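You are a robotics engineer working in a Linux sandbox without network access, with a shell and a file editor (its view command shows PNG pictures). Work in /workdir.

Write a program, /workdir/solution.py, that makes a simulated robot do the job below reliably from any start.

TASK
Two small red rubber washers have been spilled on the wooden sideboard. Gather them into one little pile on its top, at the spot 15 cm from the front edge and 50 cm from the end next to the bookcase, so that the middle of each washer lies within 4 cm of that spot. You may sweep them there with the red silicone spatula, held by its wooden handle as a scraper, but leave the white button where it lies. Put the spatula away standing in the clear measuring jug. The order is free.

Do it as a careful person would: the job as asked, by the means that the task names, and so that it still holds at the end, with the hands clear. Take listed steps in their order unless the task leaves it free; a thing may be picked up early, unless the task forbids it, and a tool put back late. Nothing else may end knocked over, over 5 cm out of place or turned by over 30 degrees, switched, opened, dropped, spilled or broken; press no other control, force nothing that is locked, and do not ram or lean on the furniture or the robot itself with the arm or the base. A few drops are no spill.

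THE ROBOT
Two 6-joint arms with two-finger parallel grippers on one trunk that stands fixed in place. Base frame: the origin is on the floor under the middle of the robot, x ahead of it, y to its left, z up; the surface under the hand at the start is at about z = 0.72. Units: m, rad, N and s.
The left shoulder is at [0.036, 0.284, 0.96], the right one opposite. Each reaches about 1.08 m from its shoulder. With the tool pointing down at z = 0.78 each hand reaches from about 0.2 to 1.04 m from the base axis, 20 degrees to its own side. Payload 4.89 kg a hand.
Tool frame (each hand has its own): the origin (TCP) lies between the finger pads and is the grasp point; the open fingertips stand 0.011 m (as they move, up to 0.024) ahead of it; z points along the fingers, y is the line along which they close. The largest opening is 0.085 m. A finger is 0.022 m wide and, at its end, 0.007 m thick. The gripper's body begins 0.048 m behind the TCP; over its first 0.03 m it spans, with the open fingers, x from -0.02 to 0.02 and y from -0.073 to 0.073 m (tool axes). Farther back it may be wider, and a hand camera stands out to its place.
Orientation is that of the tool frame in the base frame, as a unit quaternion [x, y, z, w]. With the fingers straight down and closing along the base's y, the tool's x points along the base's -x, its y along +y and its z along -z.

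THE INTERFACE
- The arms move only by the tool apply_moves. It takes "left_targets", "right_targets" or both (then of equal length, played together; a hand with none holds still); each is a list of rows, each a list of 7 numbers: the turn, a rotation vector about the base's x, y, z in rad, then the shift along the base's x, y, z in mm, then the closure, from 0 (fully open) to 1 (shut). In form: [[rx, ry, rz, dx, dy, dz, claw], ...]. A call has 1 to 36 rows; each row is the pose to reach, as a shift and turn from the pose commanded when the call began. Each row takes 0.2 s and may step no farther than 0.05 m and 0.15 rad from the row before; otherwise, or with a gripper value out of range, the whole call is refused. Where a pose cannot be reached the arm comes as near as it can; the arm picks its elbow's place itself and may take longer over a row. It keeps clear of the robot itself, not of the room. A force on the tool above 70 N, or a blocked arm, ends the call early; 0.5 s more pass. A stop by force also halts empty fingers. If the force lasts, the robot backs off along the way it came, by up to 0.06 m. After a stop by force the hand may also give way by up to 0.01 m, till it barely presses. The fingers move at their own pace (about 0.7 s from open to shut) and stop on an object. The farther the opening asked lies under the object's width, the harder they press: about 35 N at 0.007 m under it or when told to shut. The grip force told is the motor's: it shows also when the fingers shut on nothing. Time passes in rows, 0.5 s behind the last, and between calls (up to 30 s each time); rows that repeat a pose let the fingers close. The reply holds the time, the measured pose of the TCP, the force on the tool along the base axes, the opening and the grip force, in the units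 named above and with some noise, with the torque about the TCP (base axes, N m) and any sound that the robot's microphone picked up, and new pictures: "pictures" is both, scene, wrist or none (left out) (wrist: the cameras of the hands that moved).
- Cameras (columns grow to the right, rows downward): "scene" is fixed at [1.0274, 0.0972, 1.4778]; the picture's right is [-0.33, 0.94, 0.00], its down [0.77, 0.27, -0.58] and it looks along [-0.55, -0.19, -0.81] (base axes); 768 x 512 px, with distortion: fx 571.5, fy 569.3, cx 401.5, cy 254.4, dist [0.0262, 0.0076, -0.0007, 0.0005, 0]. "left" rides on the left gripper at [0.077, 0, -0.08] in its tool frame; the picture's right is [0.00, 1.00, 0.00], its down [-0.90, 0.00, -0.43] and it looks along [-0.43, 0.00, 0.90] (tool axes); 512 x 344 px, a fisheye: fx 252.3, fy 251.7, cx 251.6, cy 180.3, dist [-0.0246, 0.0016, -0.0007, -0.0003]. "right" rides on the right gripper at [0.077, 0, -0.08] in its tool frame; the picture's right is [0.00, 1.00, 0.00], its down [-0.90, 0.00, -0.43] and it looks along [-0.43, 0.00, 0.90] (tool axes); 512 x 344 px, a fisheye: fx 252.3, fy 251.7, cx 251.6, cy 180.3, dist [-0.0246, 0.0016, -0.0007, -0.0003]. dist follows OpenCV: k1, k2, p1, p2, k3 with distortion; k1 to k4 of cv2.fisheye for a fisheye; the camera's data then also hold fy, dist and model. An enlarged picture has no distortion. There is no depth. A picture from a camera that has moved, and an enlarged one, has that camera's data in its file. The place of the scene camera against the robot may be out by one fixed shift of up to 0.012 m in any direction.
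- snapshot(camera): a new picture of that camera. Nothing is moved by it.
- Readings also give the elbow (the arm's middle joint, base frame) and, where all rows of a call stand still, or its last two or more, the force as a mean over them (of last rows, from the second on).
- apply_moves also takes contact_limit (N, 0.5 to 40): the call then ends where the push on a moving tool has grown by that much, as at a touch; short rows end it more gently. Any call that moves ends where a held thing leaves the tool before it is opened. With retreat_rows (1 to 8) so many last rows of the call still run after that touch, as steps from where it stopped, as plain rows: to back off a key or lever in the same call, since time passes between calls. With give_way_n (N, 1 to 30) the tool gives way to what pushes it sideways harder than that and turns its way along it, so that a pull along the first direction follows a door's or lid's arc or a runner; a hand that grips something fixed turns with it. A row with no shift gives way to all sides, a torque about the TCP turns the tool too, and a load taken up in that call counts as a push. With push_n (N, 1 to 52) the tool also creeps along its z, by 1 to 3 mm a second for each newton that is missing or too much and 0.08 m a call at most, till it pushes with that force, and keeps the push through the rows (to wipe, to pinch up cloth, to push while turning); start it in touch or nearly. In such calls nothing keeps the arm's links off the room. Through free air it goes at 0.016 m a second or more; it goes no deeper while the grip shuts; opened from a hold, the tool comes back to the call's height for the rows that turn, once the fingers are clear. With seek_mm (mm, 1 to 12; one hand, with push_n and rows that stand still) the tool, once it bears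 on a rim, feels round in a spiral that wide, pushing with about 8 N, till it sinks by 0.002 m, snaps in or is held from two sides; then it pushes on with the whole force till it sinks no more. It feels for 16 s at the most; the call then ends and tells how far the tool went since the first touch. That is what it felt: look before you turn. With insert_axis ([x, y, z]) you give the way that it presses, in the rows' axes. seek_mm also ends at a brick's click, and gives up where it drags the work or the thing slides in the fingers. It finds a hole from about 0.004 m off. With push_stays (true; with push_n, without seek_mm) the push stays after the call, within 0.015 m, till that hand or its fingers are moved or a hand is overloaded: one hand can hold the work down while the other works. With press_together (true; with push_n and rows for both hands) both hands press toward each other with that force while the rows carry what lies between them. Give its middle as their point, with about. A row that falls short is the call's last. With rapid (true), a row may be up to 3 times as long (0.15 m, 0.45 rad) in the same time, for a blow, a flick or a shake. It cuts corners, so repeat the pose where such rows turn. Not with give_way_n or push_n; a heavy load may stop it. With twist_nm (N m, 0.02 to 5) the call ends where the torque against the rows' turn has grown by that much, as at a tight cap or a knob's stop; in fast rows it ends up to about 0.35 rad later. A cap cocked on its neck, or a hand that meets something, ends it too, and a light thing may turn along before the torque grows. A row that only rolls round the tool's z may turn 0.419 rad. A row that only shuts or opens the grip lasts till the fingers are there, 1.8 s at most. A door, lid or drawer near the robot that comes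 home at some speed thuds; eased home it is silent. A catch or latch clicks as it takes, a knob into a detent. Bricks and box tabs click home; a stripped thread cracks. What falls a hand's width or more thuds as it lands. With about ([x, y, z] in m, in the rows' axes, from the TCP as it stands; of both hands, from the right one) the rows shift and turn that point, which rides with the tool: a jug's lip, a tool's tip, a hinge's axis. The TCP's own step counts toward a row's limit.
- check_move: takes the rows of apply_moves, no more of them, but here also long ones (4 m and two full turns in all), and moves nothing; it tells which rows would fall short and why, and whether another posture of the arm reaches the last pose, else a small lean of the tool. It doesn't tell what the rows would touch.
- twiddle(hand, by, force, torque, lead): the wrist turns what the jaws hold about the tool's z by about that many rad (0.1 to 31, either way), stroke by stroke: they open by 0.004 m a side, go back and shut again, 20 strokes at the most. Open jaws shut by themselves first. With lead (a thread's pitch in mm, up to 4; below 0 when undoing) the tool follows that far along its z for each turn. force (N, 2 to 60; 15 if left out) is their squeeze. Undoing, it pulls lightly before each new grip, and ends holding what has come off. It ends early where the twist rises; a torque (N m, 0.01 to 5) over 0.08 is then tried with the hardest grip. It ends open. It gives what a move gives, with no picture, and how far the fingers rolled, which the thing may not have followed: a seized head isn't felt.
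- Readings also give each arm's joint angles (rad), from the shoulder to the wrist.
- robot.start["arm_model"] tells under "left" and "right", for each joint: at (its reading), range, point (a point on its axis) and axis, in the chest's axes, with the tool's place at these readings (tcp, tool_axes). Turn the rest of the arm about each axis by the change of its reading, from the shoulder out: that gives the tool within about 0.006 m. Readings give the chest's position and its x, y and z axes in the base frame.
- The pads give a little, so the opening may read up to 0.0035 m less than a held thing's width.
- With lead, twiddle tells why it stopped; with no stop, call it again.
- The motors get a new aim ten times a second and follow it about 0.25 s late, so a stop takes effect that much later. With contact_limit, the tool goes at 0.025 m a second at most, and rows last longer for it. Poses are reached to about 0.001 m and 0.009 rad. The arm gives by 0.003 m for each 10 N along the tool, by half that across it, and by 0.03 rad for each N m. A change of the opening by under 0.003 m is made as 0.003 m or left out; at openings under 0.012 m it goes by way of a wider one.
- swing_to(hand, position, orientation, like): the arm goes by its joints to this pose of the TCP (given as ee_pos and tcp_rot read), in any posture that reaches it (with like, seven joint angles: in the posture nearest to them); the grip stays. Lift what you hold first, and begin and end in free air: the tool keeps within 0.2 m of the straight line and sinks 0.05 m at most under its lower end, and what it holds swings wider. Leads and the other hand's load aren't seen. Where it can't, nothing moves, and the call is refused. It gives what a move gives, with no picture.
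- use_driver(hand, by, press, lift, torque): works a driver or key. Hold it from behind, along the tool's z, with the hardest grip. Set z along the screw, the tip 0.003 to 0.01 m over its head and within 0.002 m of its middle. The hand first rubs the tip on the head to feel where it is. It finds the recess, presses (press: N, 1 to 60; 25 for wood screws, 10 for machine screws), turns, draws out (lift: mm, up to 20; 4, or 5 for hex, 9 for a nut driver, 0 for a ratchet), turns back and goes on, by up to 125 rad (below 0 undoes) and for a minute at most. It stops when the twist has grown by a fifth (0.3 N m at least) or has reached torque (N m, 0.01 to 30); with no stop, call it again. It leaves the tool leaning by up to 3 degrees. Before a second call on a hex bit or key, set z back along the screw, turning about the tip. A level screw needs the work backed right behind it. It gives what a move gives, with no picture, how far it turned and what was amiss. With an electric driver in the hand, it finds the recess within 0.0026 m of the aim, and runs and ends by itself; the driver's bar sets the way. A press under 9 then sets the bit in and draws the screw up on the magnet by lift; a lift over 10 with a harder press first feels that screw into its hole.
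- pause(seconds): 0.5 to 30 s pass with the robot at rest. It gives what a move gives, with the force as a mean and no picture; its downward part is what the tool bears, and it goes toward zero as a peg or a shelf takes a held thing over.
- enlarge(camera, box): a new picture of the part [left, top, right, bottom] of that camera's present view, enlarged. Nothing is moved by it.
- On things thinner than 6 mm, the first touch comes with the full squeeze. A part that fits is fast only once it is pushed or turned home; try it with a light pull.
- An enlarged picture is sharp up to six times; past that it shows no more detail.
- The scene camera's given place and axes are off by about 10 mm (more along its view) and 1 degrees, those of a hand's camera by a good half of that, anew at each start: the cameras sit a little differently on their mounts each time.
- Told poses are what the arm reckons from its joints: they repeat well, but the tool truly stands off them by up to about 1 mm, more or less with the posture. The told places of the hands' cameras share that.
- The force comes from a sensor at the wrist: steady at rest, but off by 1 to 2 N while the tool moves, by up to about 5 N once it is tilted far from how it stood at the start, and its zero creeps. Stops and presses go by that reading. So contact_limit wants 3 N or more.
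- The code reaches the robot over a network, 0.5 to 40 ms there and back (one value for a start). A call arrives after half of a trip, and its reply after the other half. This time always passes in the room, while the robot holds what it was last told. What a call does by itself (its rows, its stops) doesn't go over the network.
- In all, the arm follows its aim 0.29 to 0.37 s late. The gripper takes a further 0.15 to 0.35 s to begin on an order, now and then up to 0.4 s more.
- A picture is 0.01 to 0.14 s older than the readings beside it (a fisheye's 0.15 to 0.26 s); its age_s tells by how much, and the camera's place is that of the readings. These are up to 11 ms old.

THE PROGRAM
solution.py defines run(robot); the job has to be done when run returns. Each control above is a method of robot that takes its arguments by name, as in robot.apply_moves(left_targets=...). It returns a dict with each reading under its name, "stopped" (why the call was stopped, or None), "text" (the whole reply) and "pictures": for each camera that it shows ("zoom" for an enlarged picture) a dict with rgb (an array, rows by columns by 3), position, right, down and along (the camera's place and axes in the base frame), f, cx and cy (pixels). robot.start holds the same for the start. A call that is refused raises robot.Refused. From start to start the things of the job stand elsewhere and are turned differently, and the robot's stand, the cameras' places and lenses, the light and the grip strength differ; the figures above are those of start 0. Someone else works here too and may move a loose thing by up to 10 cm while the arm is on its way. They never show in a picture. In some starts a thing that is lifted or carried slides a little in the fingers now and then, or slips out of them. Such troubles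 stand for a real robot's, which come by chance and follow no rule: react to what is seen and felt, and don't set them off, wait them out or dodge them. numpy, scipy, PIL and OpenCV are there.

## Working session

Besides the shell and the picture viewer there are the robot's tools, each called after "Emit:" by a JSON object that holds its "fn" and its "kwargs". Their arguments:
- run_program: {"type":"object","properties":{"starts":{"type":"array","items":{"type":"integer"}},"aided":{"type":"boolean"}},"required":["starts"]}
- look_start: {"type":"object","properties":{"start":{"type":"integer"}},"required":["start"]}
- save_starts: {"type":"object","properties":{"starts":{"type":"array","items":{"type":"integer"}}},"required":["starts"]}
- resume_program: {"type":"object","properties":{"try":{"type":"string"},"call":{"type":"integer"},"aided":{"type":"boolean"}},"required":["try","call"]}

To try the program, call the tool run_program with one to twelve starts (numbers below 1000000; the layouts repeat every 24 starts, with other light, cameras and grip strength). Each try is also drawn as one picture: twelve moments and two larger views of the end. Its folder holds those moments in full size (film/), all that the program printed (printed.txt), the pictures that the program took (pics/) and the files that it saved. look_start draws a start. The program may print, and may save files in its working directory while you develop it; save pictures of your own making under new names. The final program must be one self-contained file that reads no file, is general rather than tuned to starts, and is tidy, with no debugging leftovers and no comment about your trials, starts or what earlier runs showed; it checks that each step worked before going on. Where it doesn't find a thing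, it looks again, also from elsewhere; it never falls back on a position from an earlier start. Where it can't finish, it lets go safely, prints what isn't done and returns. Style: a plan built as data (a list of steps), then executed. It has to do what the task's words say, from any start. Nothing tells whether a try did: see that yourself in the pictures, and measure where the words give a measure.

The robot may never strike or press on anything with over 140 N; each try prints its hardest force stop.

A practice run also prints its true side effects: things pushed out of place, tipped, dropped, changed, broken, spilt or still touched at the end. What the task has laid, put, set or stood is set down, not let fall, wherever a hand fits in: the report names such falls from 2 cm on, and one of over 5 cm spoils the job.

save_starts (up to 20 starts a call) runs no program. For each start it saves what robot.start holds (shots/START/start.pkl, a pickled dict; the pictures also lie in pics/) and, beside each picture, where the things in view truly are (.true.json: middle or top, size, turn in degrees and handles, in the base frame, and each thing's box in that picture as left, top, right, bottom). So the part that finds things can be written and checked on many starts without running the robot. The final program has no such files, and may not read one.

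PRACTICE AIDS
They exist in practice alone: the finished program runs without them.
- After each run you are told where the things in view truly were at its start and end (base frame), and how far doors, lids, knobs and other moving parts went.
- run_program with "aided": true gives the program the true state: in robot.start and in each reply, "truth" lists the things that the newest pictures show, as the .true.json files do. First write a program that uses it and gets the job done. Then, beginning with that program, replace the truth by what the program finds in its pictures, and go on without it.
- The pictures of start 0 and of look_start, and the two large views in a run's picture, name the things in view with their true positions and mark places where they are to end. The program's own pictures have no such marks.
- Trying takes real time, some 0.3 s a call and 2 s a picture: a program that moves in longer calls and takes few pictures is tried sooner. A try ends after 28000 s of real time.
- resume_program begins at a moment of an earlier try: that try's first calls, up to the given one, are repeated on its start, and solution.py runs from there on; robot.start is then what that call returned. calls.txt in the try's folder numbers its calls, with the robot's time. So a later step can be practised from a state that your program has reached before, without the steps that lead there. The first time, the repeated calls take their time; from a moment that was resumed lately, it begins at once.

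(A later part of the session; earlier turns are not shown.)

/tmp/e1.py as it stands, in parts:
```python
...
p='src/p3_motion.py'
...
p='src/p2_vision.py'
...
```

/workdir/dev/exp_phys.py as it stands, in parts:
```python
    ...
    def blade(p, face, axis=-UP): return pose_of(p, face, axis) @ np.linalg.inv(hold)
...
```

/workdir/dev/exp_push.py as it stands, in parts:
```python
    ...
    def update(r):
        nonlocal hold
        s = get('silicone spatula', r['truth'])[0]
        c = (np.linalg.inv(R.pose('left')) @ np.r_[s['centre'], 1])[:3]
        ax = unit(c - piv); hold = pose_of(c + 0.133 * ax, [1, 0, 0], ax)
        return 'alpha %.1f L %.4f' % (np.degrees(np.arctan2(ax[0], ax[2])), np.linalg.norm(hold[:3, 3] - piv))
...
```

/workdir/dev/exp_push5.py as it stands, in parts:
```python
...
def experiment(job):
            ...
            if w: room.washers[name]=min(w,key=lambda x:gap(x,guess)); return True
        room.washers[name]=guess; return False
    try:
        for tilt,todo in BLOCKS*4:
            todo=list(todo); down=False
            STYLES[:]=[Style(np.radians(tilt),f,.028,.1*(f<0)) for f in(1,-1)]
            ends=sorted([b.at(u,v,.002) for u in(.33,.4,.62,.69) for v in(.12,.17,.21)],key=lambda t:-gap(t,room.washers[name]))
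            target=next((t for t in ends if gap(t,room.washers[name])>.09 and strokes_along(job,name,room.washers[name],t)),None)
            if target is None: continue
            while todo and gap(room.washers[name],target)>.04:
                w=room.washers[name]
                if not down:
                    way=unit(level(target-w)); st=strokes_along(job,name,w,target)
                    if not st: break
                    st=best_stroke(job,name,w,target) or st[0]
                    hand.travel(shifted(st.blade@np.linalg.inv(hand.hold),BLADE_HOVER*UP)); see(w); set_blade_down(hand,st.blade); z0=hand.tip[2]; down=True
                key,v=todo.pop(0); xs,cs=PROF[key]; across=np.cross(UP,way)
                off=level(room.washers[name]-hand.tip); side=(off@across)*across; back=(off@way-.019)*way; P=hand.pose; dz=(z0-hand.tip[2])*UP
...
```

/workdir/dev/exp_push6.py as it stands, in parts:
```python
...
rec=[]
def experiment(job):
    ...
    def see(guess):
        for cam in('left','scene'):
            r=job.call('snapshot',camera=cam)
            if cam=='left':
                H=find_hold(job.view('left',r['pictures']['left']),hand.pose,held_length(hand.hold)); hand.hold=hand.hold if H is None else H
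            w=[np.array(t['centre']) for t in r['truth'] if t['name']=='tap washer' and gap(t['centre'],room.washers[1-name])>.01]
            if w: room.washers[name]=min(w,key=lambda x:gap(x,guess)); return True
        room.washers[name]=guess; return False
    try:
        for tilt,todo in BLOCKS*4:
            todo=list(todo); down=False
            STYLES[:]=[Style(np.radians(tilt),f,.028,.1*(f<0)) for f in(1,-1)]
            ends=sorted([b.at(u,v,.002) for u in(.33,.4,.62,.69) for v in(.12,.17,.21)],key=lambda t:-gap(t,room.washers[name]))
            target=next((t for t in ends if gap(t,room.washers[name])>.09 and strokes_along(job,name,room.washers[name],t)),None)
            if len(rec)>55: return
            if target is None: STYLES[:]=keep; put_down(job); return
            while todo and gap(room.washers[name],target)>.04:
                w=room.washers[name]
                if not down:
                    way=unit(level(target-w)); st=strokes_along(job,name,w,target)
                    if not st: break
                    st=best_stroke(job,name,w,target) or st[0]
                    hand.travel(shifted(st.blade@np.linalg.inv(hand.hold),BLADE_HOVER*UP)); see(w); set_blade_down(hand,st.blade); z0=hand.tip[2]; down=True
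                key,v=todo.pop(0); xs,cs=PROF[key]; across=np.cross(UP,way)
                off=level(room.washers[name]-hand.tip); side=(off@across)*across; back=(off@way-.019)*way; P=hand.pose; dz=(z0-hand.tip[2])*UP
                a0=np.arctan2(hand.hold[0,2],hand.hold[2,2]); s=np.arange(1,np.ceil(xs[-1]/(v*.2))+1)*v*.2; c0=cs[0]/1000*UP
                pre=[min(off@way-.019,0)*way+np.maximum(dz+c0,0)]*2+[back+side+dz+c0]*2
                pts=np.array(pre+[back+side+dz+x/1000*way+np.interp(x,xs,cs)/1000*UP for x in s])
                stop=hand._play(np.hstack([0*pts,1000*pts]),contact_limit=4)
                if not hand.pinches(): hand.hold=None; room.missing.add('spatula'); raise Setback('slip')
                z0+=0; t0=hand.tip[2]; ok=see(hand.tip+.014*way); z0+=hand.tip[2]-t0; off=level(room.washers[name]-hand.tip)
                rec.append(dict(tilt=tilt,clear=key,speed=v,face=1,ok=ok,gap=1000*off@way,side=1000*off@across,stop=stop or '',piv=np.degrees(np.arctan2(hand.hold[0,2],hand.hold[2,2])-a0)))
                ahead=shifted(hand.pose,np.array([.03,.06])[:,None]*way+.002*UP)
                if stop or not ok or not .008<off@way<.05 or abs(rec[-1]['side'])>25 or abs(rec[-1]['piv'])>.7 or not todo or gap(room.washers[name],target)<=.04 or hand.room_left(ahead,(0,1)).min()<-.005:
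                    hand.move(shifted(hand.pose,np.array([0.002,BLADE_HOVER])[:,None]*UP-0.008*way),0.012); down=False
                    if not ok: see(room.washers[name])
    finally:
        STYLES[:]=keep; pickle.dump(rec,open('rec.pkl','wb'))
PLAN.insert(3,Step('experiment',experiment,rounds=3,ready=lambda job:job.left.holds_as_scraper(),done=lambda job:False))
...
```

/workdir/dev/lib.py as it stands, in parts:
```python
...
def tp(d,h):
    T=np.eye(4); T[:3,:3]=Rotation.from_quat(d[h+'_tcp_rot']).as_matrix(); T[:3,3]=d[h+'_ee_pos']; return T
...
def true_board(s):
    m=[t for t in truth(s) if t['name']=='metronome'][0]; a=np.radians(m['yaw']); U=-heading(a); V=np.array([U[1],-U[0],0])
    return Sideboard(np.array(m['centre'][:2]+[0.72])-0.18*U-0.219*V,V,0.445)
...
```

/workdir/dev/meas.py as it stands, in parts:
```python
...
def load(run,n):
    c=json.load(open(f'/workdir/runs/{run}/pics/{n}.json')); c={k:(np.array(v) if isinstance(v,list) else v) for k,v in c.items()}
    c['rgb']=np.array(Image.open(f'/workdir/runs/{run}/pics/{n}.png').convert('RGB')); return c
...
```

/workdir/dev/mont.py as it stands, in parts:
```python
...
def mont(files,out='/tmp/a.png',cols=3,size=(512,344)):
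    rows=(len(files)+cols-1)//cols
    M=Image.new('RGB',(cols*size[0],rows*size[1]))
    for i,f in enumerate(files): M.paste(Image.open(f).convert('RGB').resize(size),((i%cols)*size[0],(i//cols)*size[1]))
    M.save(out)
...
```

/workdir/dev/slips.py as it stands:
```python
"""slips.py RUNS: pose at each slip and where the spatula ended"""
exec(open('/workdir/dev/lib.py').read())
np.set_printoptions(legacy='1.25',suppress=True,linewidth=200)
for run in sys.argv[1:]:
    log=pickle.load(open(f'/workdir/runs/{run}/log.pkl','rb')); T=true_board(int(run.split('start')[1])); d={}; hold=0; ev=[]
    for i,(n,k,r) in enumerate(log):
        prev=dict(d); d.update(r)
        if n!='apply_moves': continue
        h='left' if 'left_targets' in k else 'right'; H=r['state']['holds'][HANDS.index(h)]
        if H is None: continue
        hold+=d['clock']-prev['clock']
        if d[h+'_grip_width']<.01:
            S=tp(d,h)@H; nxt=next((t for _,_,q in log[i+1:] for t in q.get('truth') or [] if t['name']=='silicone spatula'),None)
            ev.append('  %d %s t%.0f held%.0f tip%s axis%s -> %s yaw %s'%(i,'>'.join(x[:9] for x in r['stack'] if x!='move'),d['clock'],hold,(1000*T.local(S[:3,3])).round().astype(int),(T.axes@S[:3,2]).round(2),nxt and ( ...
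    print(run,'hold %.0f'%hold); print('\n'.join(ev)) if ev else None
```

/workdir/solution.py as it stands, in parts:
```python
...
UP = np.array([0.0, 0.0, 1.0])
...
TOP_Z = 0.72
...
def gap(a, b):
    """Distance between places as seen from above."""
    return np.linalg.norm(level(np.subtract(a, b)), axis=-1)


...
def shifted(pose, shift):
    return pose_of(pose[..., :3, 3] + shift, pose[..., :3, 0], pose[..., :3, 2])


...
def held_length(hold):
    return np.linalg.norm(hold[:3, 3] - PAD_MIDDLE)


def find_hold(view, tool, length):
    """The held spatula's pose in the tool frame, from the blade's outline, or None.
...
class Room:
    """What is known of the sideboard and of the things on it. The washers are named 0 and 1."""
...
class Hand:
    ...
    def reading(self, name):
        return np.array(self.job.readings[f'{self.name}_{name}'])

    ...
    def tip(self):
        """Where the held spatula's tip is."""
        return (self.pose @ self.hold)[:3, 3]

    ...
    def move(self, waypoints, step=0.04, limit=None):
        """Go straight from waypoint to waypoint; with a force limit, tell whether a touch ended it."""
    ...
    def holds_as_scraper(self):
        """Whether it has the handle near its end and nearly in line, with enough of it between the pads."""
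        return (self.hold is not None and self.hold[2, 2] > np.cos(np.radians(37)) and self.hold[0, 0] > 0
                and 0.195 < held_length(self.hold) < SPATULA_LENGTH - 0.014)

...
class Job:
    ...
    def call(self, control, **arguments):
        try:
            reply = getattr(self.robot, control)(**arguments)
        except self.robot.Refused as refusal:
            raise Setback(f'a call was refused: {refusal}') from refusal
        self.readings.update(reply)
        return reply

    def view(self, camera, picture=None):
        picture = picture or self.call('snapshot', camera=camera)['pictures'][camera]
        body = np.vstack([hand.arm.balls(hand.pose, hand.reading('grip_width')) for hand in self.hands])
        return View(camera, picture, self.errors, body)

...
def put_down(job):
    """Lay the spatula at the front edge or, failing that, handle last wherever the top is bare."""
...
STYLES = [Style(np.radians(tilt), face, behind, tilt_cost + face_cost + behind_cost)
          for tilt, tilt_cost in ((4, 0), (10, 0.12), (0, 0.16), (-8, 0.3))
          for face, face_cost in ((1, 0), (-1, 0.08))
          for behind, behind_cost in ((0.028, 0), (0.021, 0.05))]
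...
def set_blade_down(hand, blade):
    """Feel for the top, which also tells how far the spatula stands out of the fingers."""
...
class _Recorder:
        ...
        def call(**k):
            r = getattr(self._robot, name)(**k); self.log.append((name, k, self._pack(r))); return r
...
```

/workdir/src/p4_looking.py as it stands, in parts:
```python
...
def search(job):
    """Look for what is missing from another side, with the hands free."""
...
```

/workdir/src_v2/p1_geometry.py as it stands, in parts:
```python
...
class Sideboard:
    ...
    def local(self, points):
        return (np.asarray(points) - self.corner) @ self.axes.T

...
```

Emit:
{"fn": "run_program", "kwargs": {"starts": [53,54,55,56,57,58,59,60,61,62,63,64], "aided": true}}

```text
start 53: the program ran to its end; ended at 202 s after 95 calls; force stops 0; side effects: tap washer tipped; picture: runs/023_start53/film.png
truly, at the start (base frame, m): tap washer middle [0.358, -0.393, 0.722], turned 2.0 degrees; teak sideboard top top [0.936, -0.016, 0.72], turned -135.0 degrees; tap washer middle [0.568, -0.187, 0.722], turned 105.0 degrees; silicone spatula middle [0.773, -0.107, 0.726], turned 113.0 degrees; water jug top [0.906, 0.023, 0.724], turned 106.0 degrees; metronome rod middle [0.451, -0.409, 0.855], turned to 0.0 degrees (shut -32.0, open 32.0); metronome middle [0.495, -0.453, 0.825], turned -135.0 degrees; metronome catch middle [0.445, -0.403, 0.782], slid to 0.0 (shut 0.0, open 0.04); metronome key middle [0.441, -0.506, 0.75], turned to 0.0 degrees (shut 0.0, open 360.0); coat button middle [0.625, -0.436, 0.722], turned 45.0 degrees; measuring jug middle [0.902, 0.037, 0.792], turned 106.0 degrees; top teak sideboard drawer middle [0.516, -0.341, 0.597], slid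 to 0.0 (shut 0.0, open 0.338)
truly, at the end (base frame, m): tap washer middle [0.678, -0.201, 0.722], turned -132.0 degrees; teak sideboard top top [0.936, -0.016, 0.72], turned -135.0 degrees; tap washer middle [0.682, -0.165, 0.722], turned 107.0 degrees; silicone spatula middle [0.867, 0.019, 0.842], turned 6.0 degrees
truly, parts that move: metronome rod turns from -32 (shut) to 32 (open) degrees: 0 at the start, 0 to 0 on the way, 0 at the end; metronome catch slides from 0 (shut) to 40 (open) mm: 0 at the start, 0 to 0 on the way, 0 at the end; metronome key turns from 0 (shut) to 360 (open) degrees: 0 at the start, 0 to 0 on the way, 0 at the end; top teak sideboard drawer slides from 0 (shut) to 338 (open) mm: 0 at the start, 0 to 0 on the way, 0 at the end; record player tone arm turns from 0 (shut) to 44 (open) degrees: 0 at the start, 0 to 0 on the way, 0 at the end; right teak sideboard door turns from 0 (shut) to 108 (open) degrees: 0 at the start, 0 to 0 on the way, 0 at the end
Done: the washers lie at the spot
Done: the spatula stands in the jug
Done: the hands are clear

start 54: the program ran to its end; ended at 170 s after 84 calls; force stops 0; side effects: none; picture: runs/023_start54/film.png
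truly, at the start (base frame, m): tap washer middle [0.624, -0.161, 0.722], turned 22.0 degrees; teak sideboard top top [1.006, 0.054, 0.72], turned -135.0 degrees; tap washer middle [0.678, -0.098, 0.722], turned 41.0 degrees; silicone spatula middle [0.931, -0.086, 0.726], turned 106.0 degrees; water jug top [1.004, 0.171, 0.724], turned 102.0 degrees; metronome rod middle [0.522, -0.338, 0.855], turned to 0.0 degrees (shut -32.0, open 32.0); metronome middle [0.566, -0.382, 0.825], turned -135.0 degrees; metronome catch middle [0.516, -0.332, 0.782], slid to 0.0 (shut 0.0, open 0.04); metronome key middle [0.512, -0.436, 0.75], turned to 0.0 degrees (shut 0.0, open 360.0); coat button middle [0.737, -0.323, 0.722], turned 45.0 degrees; top teak sideboard drawer middle [0.587, -0.271, 0.597], slid to 0.0 (shut 0.0, open 0.338)
truly, at the end (base frame, m): tap washer middle [0.738, -0.111, 0.722], turned 25.0 degrees; teak sideboard top top [1.006, 0.054, 0.72], turned -135.0 degrees; tap washer middle [0.755, -0.094, 0.722], turned 44.0 degrees; silicone spatula middle [0.968, 0.154, 0.843], turned 30.0 degrees; water jug top [1.004, 0.171, 0.724], turned 102.0 degrees; book middle [0.374, -0.651, 1.216], turned -135.0 degrees; book middle [0.364, -0.675, 1.215], turned -135.0 degrees; book middle [0.346, -0.685, 1.219], turned -135.0 degrees
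truly, parts that move: metronome rod turns from -32 (shut) to 32 (open) degrees: 0 at the start, 0 to 0 on the way, 0 at the end; metronome catch slides from 0 (shut) to 40 (open) mm: 0 at the start, 0 to 0 on the way, 0 at the end; metronome key turns from 0 (shut) to 360 (open) degrees: 0 at the start, 0 to 0 on the way, 0 at the end; top teak sideboard drawer slides from 0 (shut) to 338 (open) mm: 0 at the start, 0 to 0 on the way, 0 at the end; right teak sideboard door turns from 0 (shut) to 108 (open) degrees: 0 at the start, 0 to 0 on the way, 0 at the end; middle teak sideboard drawer slides from 0 (shut) to 338 (open) mm: 0 at the start, 0 to 0 on the way, 0 at the end; record player tone arm turns from 0 (shut) to 44 (open) degrees: 0 at the start, 0 to 0 on the way, 0 at the end
Done: the washers lie at the spot
Done: the spatula stands in the jug
Done: the hands are clear

start 55: the program ran to its end; ended at 256 s after 124 calls; force stops 0; side effects: none; picture: runs/023_start55/film.png
truly, at the start (base frame, m): tap washer middle [0.63, -0.131, 0.722], turned 75.0 degrees; teak sideboard top top [1.006, 0.054, 0.72], turned -135.0 degrees; tap washer middle [0.699, -0.082, 0.722], turned 163.0 degrees; silicone spatula middle [0.87, -0.096, 0.726], turned 39.0 degrees; water jug top [0.815, 0.097, 0.724], turned -65.0 degrees; metronome rod middle [0.522, -0.338, 0.855], turned to 0.0 degrees (shut -32.0, open 32.0); metronome middle [0.566, -0.382, 0.825], turned -135.0 degrees; metronome catch middle [0.516, -0.332, 0.782], slid to 0.0 (shut 0.0, open 0.04); metronome key middle [0.512, -0.436, 0.75], turned to 0.0 degrees (shut 0.0, open 360.0); measuring jug middle [0.821, 0.084, 0.792], turned -65.0 degrees; coat button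 middle [0.74, -0.32, 0.722], turned 45.0 degrees; top teak sideboard drawer middle [0.587, -0.271, 0.597], slid to 0.0 (shut 0.0, open 0.338)
truly, at the end (base frame, m): tap washer middle [0.737, -0.123, 0.722], turned 81.0 degrees; teak sideboard top top [1.006, 0.054, 0.72], turned -135.0 degrees; tap washer middle [0.737, -0.099, 0.722], turned 165.0 degrees; silicone spatula middle [0.784, 0.073, 0.842], turned 36.0 degrees; book middle [0.374, -0.651, 1.216], turned -135.0 degrees; book middle [0.364, -0.675, 1.215], turned -135.0 degrees; book middle [0.346, -0.685, 1.219], turned -135.0 degrees
truly, parts that move: metronome rod turns from -32 (shut) to 32 (open) degrees: 0 at the start, 0 to 0 on the way, 0 at the end; metronome catch slides from 0 (shut) to 40 (open) mm: 0 at the start, 0 to 0 on the way, 0 at the end; metronome key turns from 0 (shut) to 360 (open) degrees: 0 at the start, 0 to 0 on the way, 0 at the end; top teak sideboard drawer slides from 0 (shut) to 338 (open) mm: 0 at the start, 0 to 0 on the way, 0 at the end; right teak sideboard door turns from 0 (shut) to 108 (open) degrees: 0 at the start, 0 to 0 on the way, 0 at the end; middle teak sideboard drawer slides from 0 (shut) to 338 (open) mm: 0 at the start, 0 to 0 on the way, 0 at the end
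Trying to take the spatula by its handle: the spatula slipped out of the fingers.
Trying to sweep the washers together at the spot: the spatula slipped out of the fingers.
Done: the washers lie at the spot
Done: the spatula stands in the jug
Done: the hands are clear

start 56: the program ran to its end; ended at 166 s after 78 calls; force stops 0; side effects: none; picture: runs/023_start56/film.png
truly, at the start (base frame, m): tap washer middle [0.598, -0.163, 0.722], turned -91.0 degrees; teak sideboard top top [0.971, 0.019, 0.72], turned -135.0 degrees; tap washer middle [0.746, -0.043, 0.722], turned -69.0 degrees; silicone spatula middle [1.021, 0.037, 0.726], turned 152.0 degrees; water jug top [1.054, 0.223, 0.724], turned 129.0 degrees; metronome rod middle [0.486, -0.373, 0.855], turned to 0.0 degrees (shut -32.0, open 32.0); coat button middle [0.784, -0.277, 0.722], turned 45.0 degrees; metronome middle [0.53, -0.417, 0.825], turned -135.0 degrees; metronome catch middle [0.481, -0.368, 0.782], slid to 0.0 (shut 0.0, open 0.04); top teak sideboard drawer middle [0.551, -0.306, 0.597], slid to 0.0 (shut 0.0, open 0.338); measuring jug middle [1.044, 0.235, 0.792], turned 129.0 degrees
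truly, at the end (base frame, m): tap washer middle [0.698, -0.127, 0.722], turned -90.0 degrees; teak sideboard top top [0.971, 0.019, 0.72], turned -135.0 degrees; tap washer middle [0.716, -0.143, 0.722], turned -70.0 degrees; silicone spatula middle [1.016, 0.211, 0.844], turned 17.0 degrees; book middle [0.338, -0.687, 1.216], turned -135.0 degrees
truly, parts that move: metronome rod turns from -32 (shut) to 32 (open) degrees: 0 at the start, 0 to 0 on the way, 0 at the end; metronome catch slides from 0 (shut) to 40 (open) mm: 0 at the start, 0 to 0 on the way, 0 at the end; top teak sideboard drawer slides from 0 (shut) to 338 (open) mm: 0 at the start, 0 to 0 on the way, 0 at the end; record player tone arm turns from 0 (shut) to 44 (open) degrees: 0 at the start, 0 to 0 on the way, 0 at the end; right teak sideboard door turns from 0 (shut) to 108 (open) degrees: 0 at the start, 0 to 0 on the way, 0 at the end; metronome key turns from 0 (shut) to 360 (open) degrees: 0 at the start, 0 to 0 on the way, 0 at the end; record player platter turns from 0 (shut) to 360 (open) degrees: 0 at the start, 0 to 0 on the way, 0 at the end
Done: the washers lie at the spot
Done: the spatula stands in the jug
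Done: the hands are clear

start 57: the program ran to its end; ended at 177 s after 82 calls; force stops 0; side effects: none; picture: runs/023_start57/film.png
truly, at the start (base frame, m): tap washer middle [0.568, -0.223, 0.722], turned -143.0 degrees; teak sideboard top top [0.971, 0.019, 0.72], turned -135.0 degrees; tap washer middle [0.661, -0.114, 0.722], turned -45.0 degrees; silicone spatula middle [0.89, -0.106, 0.726], turned 119.0 degrees; water jug top [1.058, 0.117, 0.724], turned -109.0 degrees; metronome rod middle [0.486, -0.373, 0.855], turned to 0.0 degrees (shut -32.0, open 32.0); metronome catch middle [0.481, -0.368, 0.782], slid to 0.0 (shut 0.0, open 0.04); metronome middle [0.53, -0.417, 0.825], turned -135.0 degrees; metronome key middle [0.476, -0.471, 0.75], turned to 0.0 degrees (shut 0.0, open 360.0); coat button middle [0.786, -0.275, 0.722], turned 45.0 degrees; top teak sideboard drawer middle [0.551, -0.306, 0.597], slid to 0.0 (shut 0.0, open 0.338)
truly, at the end (base frame, m): tap washer middle [0.696, -0.138, 0.722], turned -140.0 degrees; teak sideboard top top [0.971, 0.019, 0.72], turned -135.0 degrees; tap washer middle [0.724, -0.135, 0.722], turned -47.0 degrees; silicone spatula middle [1.018, 0.121, 0.844], turned -2.0 degrees; water jug top [1.058, 0.117, 0.724], turned -109.0 degrees; book middle [0.338, -0.687, 1.216], turned -135.0 degrees
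truly, parts that move: metronome rod turns from -32 (shut) to 32 (open) degrees: 0 at the start, 0 to 0 on the way, 0 at the end; metronome catch slides from 0 (shut) to 40 (open) mm: 0 at the start, 0 to 0 on the way, 0 at the end; metronome key turns from 0 (shut) to 360 (open) degrees: 0 at the start, 0 to 0 on the way, 0 at the end; top teak sideboard drawer slides from 0 (shut) to 338 (open) mm: 0 at the start, 0 to 0 on the way, 0 at the end; record player tone arm turns from 0 (shut) to 44 (open) degrees: 0 at the start, 0 to 0 on the way, 0 at the end; right teak sideboard door turns from 0 (shut) to 108 (open) degrees: 0 at the start, 0 to 0 on the way, 0 at the end
Done: the washers lie at the spot
Done: the spatula stands in the jug
Done: the hands are clear

start 58: the program ran to its end; ended at 179 s after 87 calls; force stops 0; side effects: none; picture: runs/023_start58/film.png
truly, at the start (base frame, m): tap washer middle [0.629, -0.149, 0.722], turned 45.0 degrees; teak sideboard top top [1.006, 0.054, 0.72], turned -135.0 degrees; tap washer middle [0.733, -0.06, 0.722], turned -97.0 degrees; silicone spatula middle [1.002, 0.003, 0.726], turned -123.0 degrees; metronome rod middle [0.522, -0.338, 0.855], turned to 0.0 degrees (shut -32.0, open 32.0); metronome catch middle [0.516, -0.332, 0.782], slid to 0.0 (shut 0.0, open 0.04); metronome middle [0.566, -0.382, 0.825], turned -135.0 degrees; metronome key middle [0.512, -0.436, 0.75], turned to 0.0 degrees (shut 0.0, open 360.0); coat button middle [0.827, -0.234, 0.722], turned 45.0 degrees; top teak sideboard drawer middle [0.587, -0.271, 0.597], slid to 0.0 (shut 0.0, open 0.338)
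truly, at the end (base frame, m): tap washer middle [0.735, -0.112, 0.722], turned 45.0 degrees; teak sideboard top top [1.006, 0.054, 0.72], turned -135.0 degrees; tap washer middle [0.756, -0.098, 0.722], turned -97.0 degrees; silicone spatula middle [1.038, 0.27, 0.843], turned 38.0 degrees; book middle [0.374, -0.651, 1.216], turned -135.0 degrees; book middle [0.364, -0.675, 1.215], turned -135.0 degrees; book middle [0.346, -0.685, 1.219], turned -135.0 degrees
truly, parts that move: metronome rod turns from -32 (shut) to 32 (open) degrees: 0 at the start, 0 to 0 on the way, 0 at the end; metronome catch slides from 0 (shut) to 40 (open) mm: 0 at the start, 0 to 0 on the way, 0 at the end; metronome key turns from 0 (shut) to 360 (open) degrees: 0 at the start, 0 to 0 on the way, 0 at the end; top teak sideboard drawer slides from 0 (shut) to 338 (open) mm: 0 at the start, 0 to 0 on the way, 0 at the end; record player tone arm turns from 0 (shut) to 44 (open) degrees: 0 at the start, 0 to 0 on the way, 0 at the end; right teak sideboard door turns from 0 (shut) to 108 (open) degrees: 0 at the start, 0 to 0 on the way, 0 at the end; record player platter turns from 0 (shut) to 360 (open) degrees: 0 at the start, 0 to 0 on the way, 0 at the end
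Done: the washers lie at the spot
Done: the spatula stands in the jug
Done: the hands are clear

start 59: the program ran to its end; ended at 162 s after 80 calls; force stops 0; side effects: none; picture: runs/023_start59/film.png
truly, at the start (base frame, m): tap washer middle [0.624, -0.18, 0.722], turned 98.0 degrees; teak sideboard top top [0.971, 0.019, 0.72], turned -135.0 degrees; tap washer middle [0.756, -0.059, 0.722], turned 1.0 degrees; silicone spatula middle [0.977, 0.044, 0.726], turned 47.0 degrees; water jug top [0.97, 0.233, 0.724], turned 55.0 degrees; metronome rod middle [0.486, -0.373, 0.855], turned to 0.0 degrees (shut -32.0, open 32.0); metronome catch middle [0.481, -0.368, 0.782], slid to 0.0 (shut 0.0, open 0.04); metronome middle [0.53, -0.417, 0.825], turned -135.0 degrees; metronome key middle [0.476, -0.471, 0.75], turned to 0.0 degrees (shut 0.0, open 360.0); coat button middle [0.778, -0.283, 0.722], turned 45.0 degrees; top teak sideboard drawer middle [0.551, -0.306, 0.597], slid to 0.0 (shut 0.0, open 0.338)
truly, at the end (base frame, m): tap washer middle [0.7, -0.144, 0.722], turned 97.0 degrees; teak sideboard top top [0.971, 0.019, 0.72], turned -135.0 degrees; tap washer middle [0.72, -0.132, 0.722], turned -3.0 degrees; silicone spatula middle [0.944, 0.198, 0.838], turned 51.0 degrees; water jug top [0.97, 0.233, 0.724], turned 55.0 degrees; book middle [0.338, -0.687, 1.216], turned -135.0 degrees
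truly, parts that move: metronome rod turns from -32 (shut) to 32 (open) degrees: 0 at the start, 0 to 0 on the way, 0 at the end; metronome catch slides from 0 (shut) to 40 (open) mm: 0 at the start, 0 to 0 on the way, 0 at the end; metronome key turns from 0 (shut) to 360 (open) degrees: 0 at the start, 0 to 0 on the way, 0 at the end; top teak sideboard drawer slides from 0 (shut) to 338 (open) mm: 0 at the start, 0 to 0 on the way, 0 at the end; record player tone arm turns from 0 (shut) to 44 (open) degrees: 0 at the start, 0 to 0 on the way, 0 at the end; right teak sideboard door turns from 0 (shut) to 108 (open) degrees: 0 at the start, 0 to 0 on the way, 0 at the end
Done: the washers lie at the spot
Done: the spatula stands in the jug
Done: the hands are clear

start 60: the program ran to its end; ended at 196 s after 104 calls; force stops 0; side effects: none; picture: runs/023_start60/film.png
truly, at the start (base frame, m): tap washer middle [0.621, -0.168, 0.722], turned -54.0 degrees; teak sideboard top top [0.971, 0.019, 0.72], turned -135.0 degrees; tap washer middle [0.786, -0.009, 0.722], turned 31.0 degrees; silicone spatula middle [0.799, 0.102, 0.726], turned -130.0 degrees; water jug top [0.937, -0.106, 0.724], turned -127.0 degrees; metronome rod middle [0.486, -0.373, 0.855], turned to 0.0 degrees (shut -32.0, open 32.0); metronome middle [0.53, -0.417, 0.825], turned -135.0 degrees; metronome catch middle [0.481, -0.368, 0.782], slid to 0.0 (shut 0.0, open 0.04); coat button middle [0.699, -0.362, 0.722], turned 45.0 degrees; top teak sideboard drawer middle [0.551, -0.306, 0.597], slid to 0.0 (shut 0.0, open 0.338); measuring jug middle [0.928, -0.117, 0.792], turned -127.0 degrees
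truly, at the end (base frame, m): tap washer middle [0.707, -0.148, 0.722], turned -55.0 degrees; teak sideboard top top [0.971, 0.019, 0.72], turned -135.0 degrees; tap washer middle [0.713, -0.127, 0.724], turned 36.0 degrees; silicone spatula middle [0.899, -0.114, 0.843], turned 13.0 degrees; book middle [0.338, -0.687, 1.216], turned -135.0 degrees
truly, parts that move: metronome rod turns from -32 (shut) to 32 (open) degrees: 0 at the start, 0 to 0 on the way, 0 at the end; metronome catch slides from 0 (shut) to 40 (open) mm: 0 at the start, 0 to 0 on the way, 0 at the end; top teak sideboard drawer slides from 0 (shut) to 338 (open) mm: 0 at the start, 0 to 0 on the way, 0 at the end; record player tone arm turns from 0 (shut) to 44 (open) degrees: 0 at the start, 0 to 0 on the way, 0 at the end; right teak sideboard door turns from 0 (shut) to 108 (open) degrees: 0 at the start, 0 to 0 on the way, 0 at the end; middle teak sideboard drawer slides from 0 (shut) to 338 (open) mm: 0 at the start, 0 to 0 on the way, 0 at the end; metronome key turns from 0 (shut) to 360 (open) degrees: 0 at the start, 0 to 0 on the way, 0 at the end
Trying to sweep the washers together at the spot: the spatula slipped out of the fingers.
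Done: the washers lie at the spot
Done: the spatula stands in the jug
Done: the hands are clear

start 61: the program ran to its end; ended at 235 s after 122 calls; force stops 0; side effects: none; picture: runs/023_start61/film.png
truly, at the start (base frame, m): tap washer middle [0.353, -0.402, 0.722], turned 130.0 degrees; teak sideboard top top [0.971, 0.019, 0.72], turned -135.0 degrees; tap washer middle [0.628, -0.13, 0.722], turned 93.0 degrees; silicone spatula middle [0.732, -0.073, 0.726], turned -45.0 degrees; water jug top [0.938, 0.104, 0.724], turned -115.0 degrees; metronome rod middle [0.486, -0.373, 0.855], turned to 0.0 degrees (shut -32.0, open 32.0); metronome middle [0.53, -0.417, 0.825], turned -135.0 degrees; metronome catch middle [0.481, -0.368, 0.782], slid to 0.0 (shut 0.0, open 0.04); metronome key middle [0.476, -0.471, 0.75], turned to 0.0 degrees (shut 0.0, open 360.0); coat button middle [0.665, -0.395, 0.722], turned 45.0 degrees; measuring jug middle [0.931, 0.091, 0.792], turned -115.0 degrees; top teak sideboard drawer middle [0.551, -0.306, 0.597], slid to 0.0 (shut 0.0, open 0.338)
truly, at the end (base frame, m): tap washer middle [0.697, -0.154, 0.722], turned 129.0 degrees; teak sideboard top top [0.971, 0.019, 0.72], turned -135.0 degrees; tap washer middle [0.715, -0.139, 0.722], turned 93.0 degrees; silicone spatula middle [0.904, 0.076, 0.847], turned 39.0 degrees; book middle [0.338, -0.687, 1.216], turned -135.0 degrees
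truly, parts that move: metronome rod turns from -32 (shut) to 32 (open) degrees: 0 at the start, 0 to 0 on the way, 0 at the end; metronome catch slides from 0 (shut) to 40 (open) mm: 0 at the start, 0 to 0 on the way, 0 at the end; metronome key turns from 0 (shut) to 360 (open) degrees: 0 at the start, 0 to 0 on the way, 0 at the end; top teak sideboard drawer slides from 0 (shut) to 338 (open) mm: 0 at the start, 0 to 0 on the way, 0 at the end; record player tone arm turns from 0 (shut) to 44 (open) degrees: 0 at the start, 0 to 0 on the way, 0 at the end; right teak sideboard door turns from 0 (shut) to 108 (open) degrees: 0 at the start, 0 to 0 on the way, 0 at the end; middle teak sideboard drawer slides from 0 (shut) to 338 (open) mm: 0 at the start, 0 to 0 on the way, 0 at the end
Done: the washers lie at the spot
Done: the spatula stands in the jug
Done: the hands are clear

start 62: the program ran to its end; ended at 205 s after 97 calls; force stops 0; side effects: none; picture: runs/023_start62/film.png
truly, at the start (base frame, m): tap washer middle [0.503, -0.272, 0.722], turned -38.0 degrees; teak sideboard top top [0.971, 0.019, 0.72], turned -135.0 degrees; tap washer middle [0.786, -0.013, 0.722], turned 21.0 degrees; silicone spatula middle [0.912, 0.007, 0.726], turned 135.0 degrees; water jug top [0.919, 0.186, 0.724], turned 52.0 degrees; metronome rod middle [0.486, -0.373, 0.855], turned to 0.0 degrees (shut -32.0, open 32.0); metronome middle [0.53, -0.417, 0.825], turned -135.0 degrees; metronome catch middle [0.481, -0.368, 0.782], slid to 0.0 (shut 0.0, open 0.04); measuring jug middle [0.928, 0.197, 0.792], turned 52.0 degrees; metronome key middle [0.476, -0.471, 0.75], turned to 0.0 degrees (shut 0.0, open 360.0); coat button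 middle [0.771, -0.29, 0.722], turned 45.0 degrees; top teak sideboard drawer middle [0.551, -0.306, 0.597], slid to 0.0 (shut 0.0, open 0.338)
truly, at the end (base frame, m): tap washer middle [0.702, -0.129, 0.722], turned -37.0 degrees; teak sideboard top top [0.971, 0.019, 0.72], turned -135.0 degrees; tap washer middle [0.726, -0.142, 0.722], turned 18.0 degrees; silicone spatula middle [0.884, 0.165, 0.841], turned 29.0 degrees; book middle [0.338, -0.687, 1.216], turned -135.0 degrees
truly, parts that move: metronome rod turns from -32 (shut) to 32 (open) degrees: 0 at the start, 0 to 0 on the way, 0 at the end; metronome catch slides from 0 (shut) to 40 (open) mm: 0 at the start, 0 to 0 on the way, 0 at the end; metronome key turns from 0 (shut) to 360 (open) degrees: 0 at the start, 0 to 0 on the way, 0 at the end; top teak sideboard drawer slides from 0 (shut) to 338 (open) mm: 0 at the start, 0 to 0 on the way, 0 at the end; record player tone arm turns from 0 (shut) to 44 (open) degrees: 0 at the start, 0 to 0 on the way, 0 at the end; right teak sideboard door turns from 0 (shut) to 108 (open) degrees: 0 at the start, 0 to 0 on the way, 0 at the end
Done: the washers lie at the spot
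Done: the spatula stands in the jug
Done: the hands are clear

start 63: the program ran to its end; ended at 173 s after 85 calls; force stops 0; side effects: none; picture: runs/023_start63/film.png
truly, at the start (base frame, m): tap washer middle [0.558, -0.193, 0.722], turned -141.0 degrees; teak sideboard top top [0.935, -0.016, 0.72], turned -135.0 degrees; tap washer middle [0.809, 0.058, 0.722], turned 106.0 degrees; silicone spatula middle [0.739, -0.08, 0.726], turned -44.0 degrees; metronome rod middle [0.451, -0.409, 0.855], turned to 0.0 degrees (shut -32.0, open 32.0); metronome catch middle [0.445, -0.403, 0.782], slid to 0.0 (shut 0.0, open 0.04); metronome middle [0.495, -0.453, 0.825], turned -135.0 degrees; coat button middle [0.688, -0.373, 0.722], turned 45.0 degrees; metronome key middle [0.441, -0.507, 0.75], turned to 0.0 degrees (shut 0.0, open 360.0); top teak sideboard drawer middle [0.516, -0.342, 0.597], slid to 0.0 (shut 0.0, open 0.338)
truly, at the end (base frame, m): tap washer middle [0.651, -0.178, 0.722], turned -142.0 degrees; teak sideboard top top [0.935, -0.016, 0.72], turned -135.0 degrees; tap washer middle [0.691, -0.183, 0.722], turned 113.0 degrees; silicone spatula middle [0.95, -0.008, 0.842], turned 5.0 degrees
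truly, parts that move: metronome rod turns from -32 (shut) to 32 (open) degrees: 0 at the start, 0 to 0 on the way, 0 at the end; metronome catch slides from 0 (shut) to 40 (open) mm: 0 at the start, 0 to 0 on the way, 0 at the end; metronome key turns from 0 (shut) to 360 (open) degrees: 0 at the start, 0 to 0 on the way, 0 at the end; top teak sideboard drawer slides from 0 (shut) to 338 (open) mm: 0 at the start, 0 to 0 on the way, 0 at the end; record player tone arm turns from 0 (shut) to 44 (open) degrees: 0 at the start, 0 to 0 on the way, 0 at the end; right teak sideboard door turns from 0 (shut) to 108 (open) degrees: 0 at the start, 0 to 0 on the way, 0 at the end
Done: the washers lie at the spot
Done: the spatula stands in the jug
Done: the hands are clear

start 64: the program ran to its end; ended at 165 s after 79 calls; force stops 0; side effects: none; picture: runs/023_start64/film.png
truly, at the start (base frame, m): tap washer middle [0.554, -0.24, 0.722], turned -114.0 degrees; teak sideboard top top [0.936, -0.016, 0.72], turned -135.0 degrees; tap washer middle [0.62, -0.145, 0.722], turned 108.0 degrees; silicone spatula middle [0.76, -0.145, 0.726], turned 135.0 degrees; water jug top [0.828, -0.04, 0.724], turned -28.0 degrees; metronome rod middle [0.45, -0.403, 0.855], turned to 0.7 degrees (shut -32.0, open 32.0); metronome middle [0.495, -0.446, 0.825], turned -135.0 degrees; metronome catch middle [0.446, -0.397, 0.782], slid to 0.0002 (shut 0.0, open 0.04); metronome key middle [0.441, -0.5, 0.75], turned to -0.0 degrees (shut 0.0, open 360.0); coat button middle [0.619, -0.442, 0.722], turned 45.0 degrees; measuring jug middle [0.841, -0.047, 0.792], turned -28.0 degrees; top teak sideboard drawer middle [0.516, -0.341, 0.597], slid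 to 0.0 (shut 0.0, open 0.338)
truly, at the end (base frame, m): tap washer middle [0.663, -0.178, 0.722], turned -124.0 degrees; teak sideboard top top [0.936, -0.016, 0.72], turned -135.0 degrees; tap washer middle [0.685, -0.169, 0.722], turned 108.0 degrees; silicone spatula middle [0.832, 0.004, 0.848], turned -92.0 degrees
truly, parts that move: metronome rod turns from -32 (shut) to 32 (open) degrees: 0.7 at the start, 0.7 to 0.7 on the way, 0.7 at the end; metronome catch slides from 0 (shut) to 40 (open) mm: 0.2 at the start, 0.2 to 0.2 on the way, 0.2 at the end; metronome key turns from 0 (shut) to 360 (open) degrees: -0 at the start, -0 to -0 on the way, -0 at the end; top teak sideboard drawer slides from 0 (shut) to 338 (open) mm: 0 at the start, 0 to 0 on the way, 0 at the end; record player tone arm turns from 0 (shut) to 44 (open) degrees: 0 at the start, 0 to 0 on the way, 0 at the end; right teak sideboard door turns from 0 (shut) to 108 (open) degrees: 0 at the start, 0 to 0 on the way, 0 at the end
Done: the washers lie at the spot
Done: the spatula stands in the jug
Done: the hands are clear
```

```bash
cd /workdir; cp -r src src_v3; export OMP_NUM_THREADS=1; python dev/pushes.py 023_start53 | cut -c1-130; python dev/pushes.py 023_start{54,55,56,57,58,59,60,61,62,63,64} > /tmp/p.txt; python - <<'E'
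import re,collections
G=collections.defaultdict(list)
for l in open('/tmp/p.txt'):
    m=re.search(r'tilt *(-?\d+) (.) len *(\d+).*after *(-?\w+)/ *(-?\w+).*dz \S+ (.*)',l)
    G[int(m[1])//3*3,m[2]].append(m[4]+('S' if m[6].strip() else ''))
for k in sorted(G): print(k,' '.join(G[k]))
E
python dev/slips.py 023_start{55,60} | cut -c1-150
```

```text
53 44 F tilt  4 f len 70 before  27/  1 after  26/  3 F [ 0.   0.6 -1.1] dz 0.8 
53 52 F tilt 10 f len 59 before  27/  2 after  16/  0 F [-0.6 -0.5 -0.1] dz 0.5 
53 60 F tilt  4 f len 76 before  28/  2 after  29/ -3 F [ 0.   0.1 -1.2] dz 0.8 
53 63   tilt  5 f len 71 before  26/ -2 after  11/-11 F [-0.3  0.4  0.5] dz -0.1 
53 66   tilt  4 f len 62 before  17/ -8 after nan/nan F [ 0.7 -0.4 -0.6] dz 0.7 
53 67   tilt -1 b len  1 before  13/-44 after -17/ 78 F [-0.7  0.4  0.6] dz -1.2 
53 70   tilt  3 f len 63 before -44/  2 after  18/ -7 F [ 0.7 -0.1 -0.3] dz 0.6 
53 73   tilt  3 f len 62 before  20/ -5 after  21/ -8 F [-0.5 -0.4  0.1] dz -0.4 
53 76   tilt  4 f len 56 before  17/-10 after  13/-18 F [-0.1 -0.1 -0.3] dz -0.2 
(0, 'b') -2
(0, 'f') 11 14 20 12
(3, 'b') 16 15 -1 16 23 17 21 20 10 15 21 16 20 nan nan 16 11 15 14
(3, 'f') 15 15 15 14 15 10 15 6 18 nan nan nan nan 16 11 14 17 20 16 20 14 14 12 14 14 14 11 11 10
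(9, 'f') 14 16 21 17
023_start55 hold 108
  41 take_spat>pick_up t92 held18 tip[550 185  42] axis[0.01 1.   0.  ] -> [550  50   6] yaw -90
  55 sweep>travel t124 held26 tip[474 235  23] axis[ 0.02  0.11 -0.99] -> [406  98   9] yaw -62
023_start60 hold 95
  38 sweep>travel t75 held12 tip[539 173  39] axis[ 0.02  0.97 -0.25] -> [565  37   7] yaw -88
```

```bash
cd /workdir && export OMP_NUM_THREADS=1; cat > dev/wash.py <<'E'
exec(open('/workdir/dev/lib.py').read())
np.set_printoptions(legacy='1.25',suppress=True,linewidth=200)
run=sys.argv[1]; log=pickle.load(open(f'/workdir/runs/{run}/log.pkl','rb')); T=true_board(int(run.split('start')[1])); last=None; d={}
for i,(n,k,r) in enumerate(log):
    d.update(r); w=sorted((tuple((1000*T.local(t['centre'])).round().astype(int)),t['yaw'],t['tilt']) for t in r.get('truth') or [] if t['name']=='tap washer')
    H=r.get('state',{}).get('holds',[None])[0]
    if len(w)==2 and w!=last: print(i,w,'' if H is None else 'tip %s a %.1f'%((1000*T.local((tp(d,'left')@H)[:3,3])).round(1),np.degrees(np.arctan2(H[0,2],H[2,2])))); last=w
E
python dev/wash.py 023_start53; python dev/wash.py 023_start60 | tail -4;  python dev/show.py 023_start53 57 80 | cut -c1-120
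```

```text
0 [((126, 80, 2), 2.0, 0), ((420, 83, 2), 105.0, 0)] 
44 [((126, 80, 2), 2.0, 0), ((478, 119, 2), 107.0, 0)] tip [454.6 107.1   0.8] a 27.1
52 [((126, 80, 2), 2.0, 0), ((516, 148, 2), 107.0, 0)] tip [503.3 138.4   0.5] a 26.6
60 [((200, 99, 2), 3.0, 0), ((516, 148, 2), 107.0, 0)] tip [172.   90.5   0.8] a 26.0
63 [((253, 118, 2), -134.0, 180), ((516, 148, 2), 107.0, 0)] tip [243.5 105.2   0.9] a 26.7
70 [((376, 143, 2), -131.0, 180), ((516, 148, 2), 107.0, 0)] tip [359.  134.4   0.5] a 25.1
73 [((437, 158, 2), -131.0, 180), ((516, 148, 2), 107.0, 0)] tip [418.2 146.3   0. ] a 24.7
76 [((488, 170, 2), -132.0, 180), ((516, 148, 2), 107.0, 0)] tip [476.4 151.3  -0. ] a 25.4
59 [((495, 154, 2), -55.0, 0), ((650, 112, 2), 31.0, 0)] tip [480.9 138.8   0.4] a 28.8
67 [((495, 154, 2), -55.0, 0), ((605, 118, 2), 29.0, 0)] tip [620.1 118.3   0.4] a 29.3
70 [((495, 154, 2), -55.0, 0), ((567, 123, 12), -36.0, 90)] tip [575.2 127.8   0.6] a 28.4
83 [((495, 154, 2), -55.0, 0), ((514, 143, 4), 36.0, 11)] tip [529.4 132.3   0.4] a 28.1
57 sweep>look l mid true [41. -0. 86.] est [40.  1. 86.]
59 sweep>set_blade l t121 [ 84  73 227] tip[98 76 -1] w17 F1 stopped in row
60 sweep l t128 [158  87 227] tip[172  90   1] w17 F1 
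61 sweep>look l mid true [39.  1. 86.] est [40.  1. 85.]
63 sweep l t136 [227 101 227] tip[244 105   1] w17 F1 
64 sweep>look l mid true [39. -0. 85.] est [39.  1. 86.]
66 sweep l t144 [285 121 228] tip[298 125   1] w17 F1 
67 sweep l t146 [286 123 227] tip[298 126   0] w17 F1 
68 sweep>look l 
70 sweep l t153 [348 131 227] tip[359 134   1] w17 F1 
71 sweep>look l mid true [38.  1. 85.] est [37.  1. 86.]
73 sweep l t160 [409 143 227] tip[418 146   0] w17 F1 
74 sweep>look l mid true [39.  0. 86.] est [38.  1. 86.]
76 sweep l t168 [465 148 227] tip[476 151   0] w17 F1 
77 sweep>look l mid true [38.  1. 86.] est [38.  1. 86.]
79 sweep l t170 [457 147 249] tip[467 148  22] w17 F1 
80 stand_in_>travel l t177 [750 123 383] tip[811 173 170] w17 F2 
```

```bash
cd /workdir; ls runs/018_start27 runs/018_start27/pics | head -40 | tr '\n' ' '; cat dev/mont.py
```

```text
runs/018_start27: calls.txt film film.png pics printed.txt solution.py  runs/018_start27/pics: 064_right.json 064_right.png 065_zoom.json 065_zoom.png 067_zoom.json 067_zoom.png 069_zoom.json 069_zoom.png 072_zoom.json 072_zoom.png 074_zoom.json 074_zoom.png 076_zoom.json 076_zoom.png 078_zoom.json 078_zoom.png 081_zoom.json 081_zoom.png 083_zoom.json 083_zoom.png 085_zoom.json 085_zoom.png 087_zoom.json 087_zoom.png 090_zoom.json 090_zoom.png import sys
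from PIL import Image
def mont(files,out='/tmp/a.png',cols=3,size=(512,344)):
    rows=(len(files)+cols-1)//cols
    M=Image.new('RGB',(cols*size[0],rows*size[1]))
    for i,f in enumerate(files): M.paste(Image.open(f).convert('RGB').resize(size),((i%cols)*size[0],(i//cols)*size[1]))
    M.save(out)
if __name__=='__main__':
    d=sys.argv[1]; mont([f'{d}/pics/{n}.png' for n in sys.argv[2:]])
```

```bash
cd /workdir && python -c "
from dev.mont import mont
mont(['runs/018_start27/pics/%s_zoom.png'%n for n in ('065','074')],cols=2,size=(560,376))"
```

```text
(no output)
```

View /tmp/a.png

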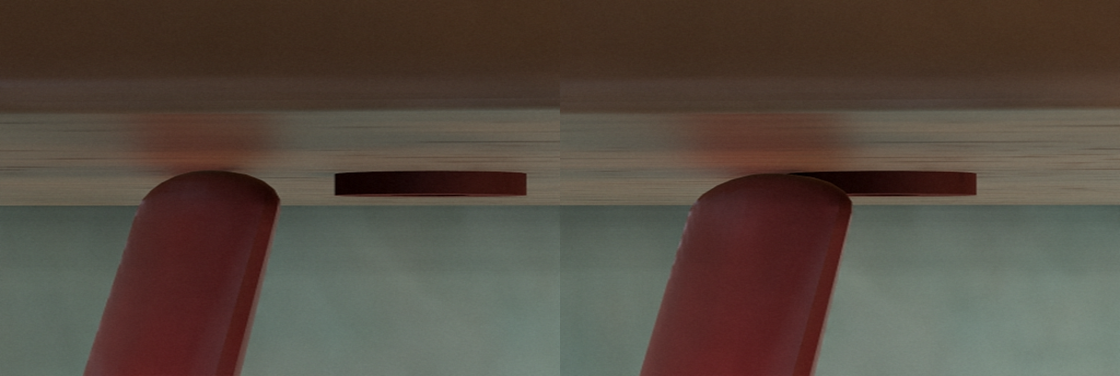

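```bash
cd /workdir && python - <<'E'
s=open('dev/exp_push6.py').read()
a=s.index('PROF='); b=s.index('rec=[]')
s=s[:a]+'''PROF={'z':([0,45],[0,0]),'h':([0,45],[.6,.6])}
S=[('h',25),('z',25),('z',25),('h',25)]
BLOCKS=[(50,S),(62,S),(38,S),(62,S),(50,S)]
Room.MARGINS['sideboard']=-0.0001
_sb=spatula_balls
def spatula_balls():
    B=_sb(); B[:3,3]=0.003; return B
def touch(hand,blade):
    tools=shifted(blade@np.linalg.inv(hand.hold),np.array([0.007,-0.015])[:,None]*UP); a0=np.arctan2(hand.hold[0,2],hand.hold[2,2])
    t=hand.move(tools,(0.004,0.001),limit=2.5); z=hand.tip[2]-TOP_Z; f=hand.reading('force')[2]
    r=hand.job.call('snapshot',camera='left'); H=find_hold(hand.job.view('left',r['pictures']['left']),hand.pose,held_length(hand.hold)); hand.hold=hand.hold if H is None else H
    touches.append((round(np.degrees(np.arccos(-blade[2,2]))),t,round(1000*z,1),round(1000*(hand.tip[2]-TOP_Z),1),round(np.degrees(np.arctan2(hand.hold[0,2],hand.hold[2,2])-a0),1),f))
touches=[]
'''+s[b:]
s=s.replace("set_blade_down(hand,st.blade)","touch(hand,st.blade)").replace("pickle.dump(rec,open('rec.pkl','wb'))","pickle.dump(rec,open('rec.pkl','wb')); pickle.dump(touches,open('touch.pkl','wb'))")
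s=s.replace("abs(rec[-1]['piv'])>.7","abs(rec[-1]['piv'])>.5").replace("for f in(1,-1)]","for f in(1,)]")
s=s.replace("if target is None: STYLES[:]=keep; put_down(job); return","if target is None: continue\n            if not hand.holds_as_scraper(): STYLES[:]=keep; put_down(job); return")
s=s.replace("if w: room.washers[name]=min(w,key=lambda x:gap(x,guess)); return True","if w: room.washers[name]=min(w,key=lambda x:gap(x,guess)); tl[:]=[t['tilt'] for t in r['truth'] if t['name']=='tap washer']; return True").replace("rec=[]\n","rec=[]; tl=[]\n").replace("face=1,ok=ok","face=1,tl=max(tl,default=0),ok=ok")
open('dev/exp_push8.py','w').write(s)
E
cat src/p*.py dev/exp_push8.py > solution.py; python -c "exec(open('solution.py').read())"
```

```text
(no output)
```

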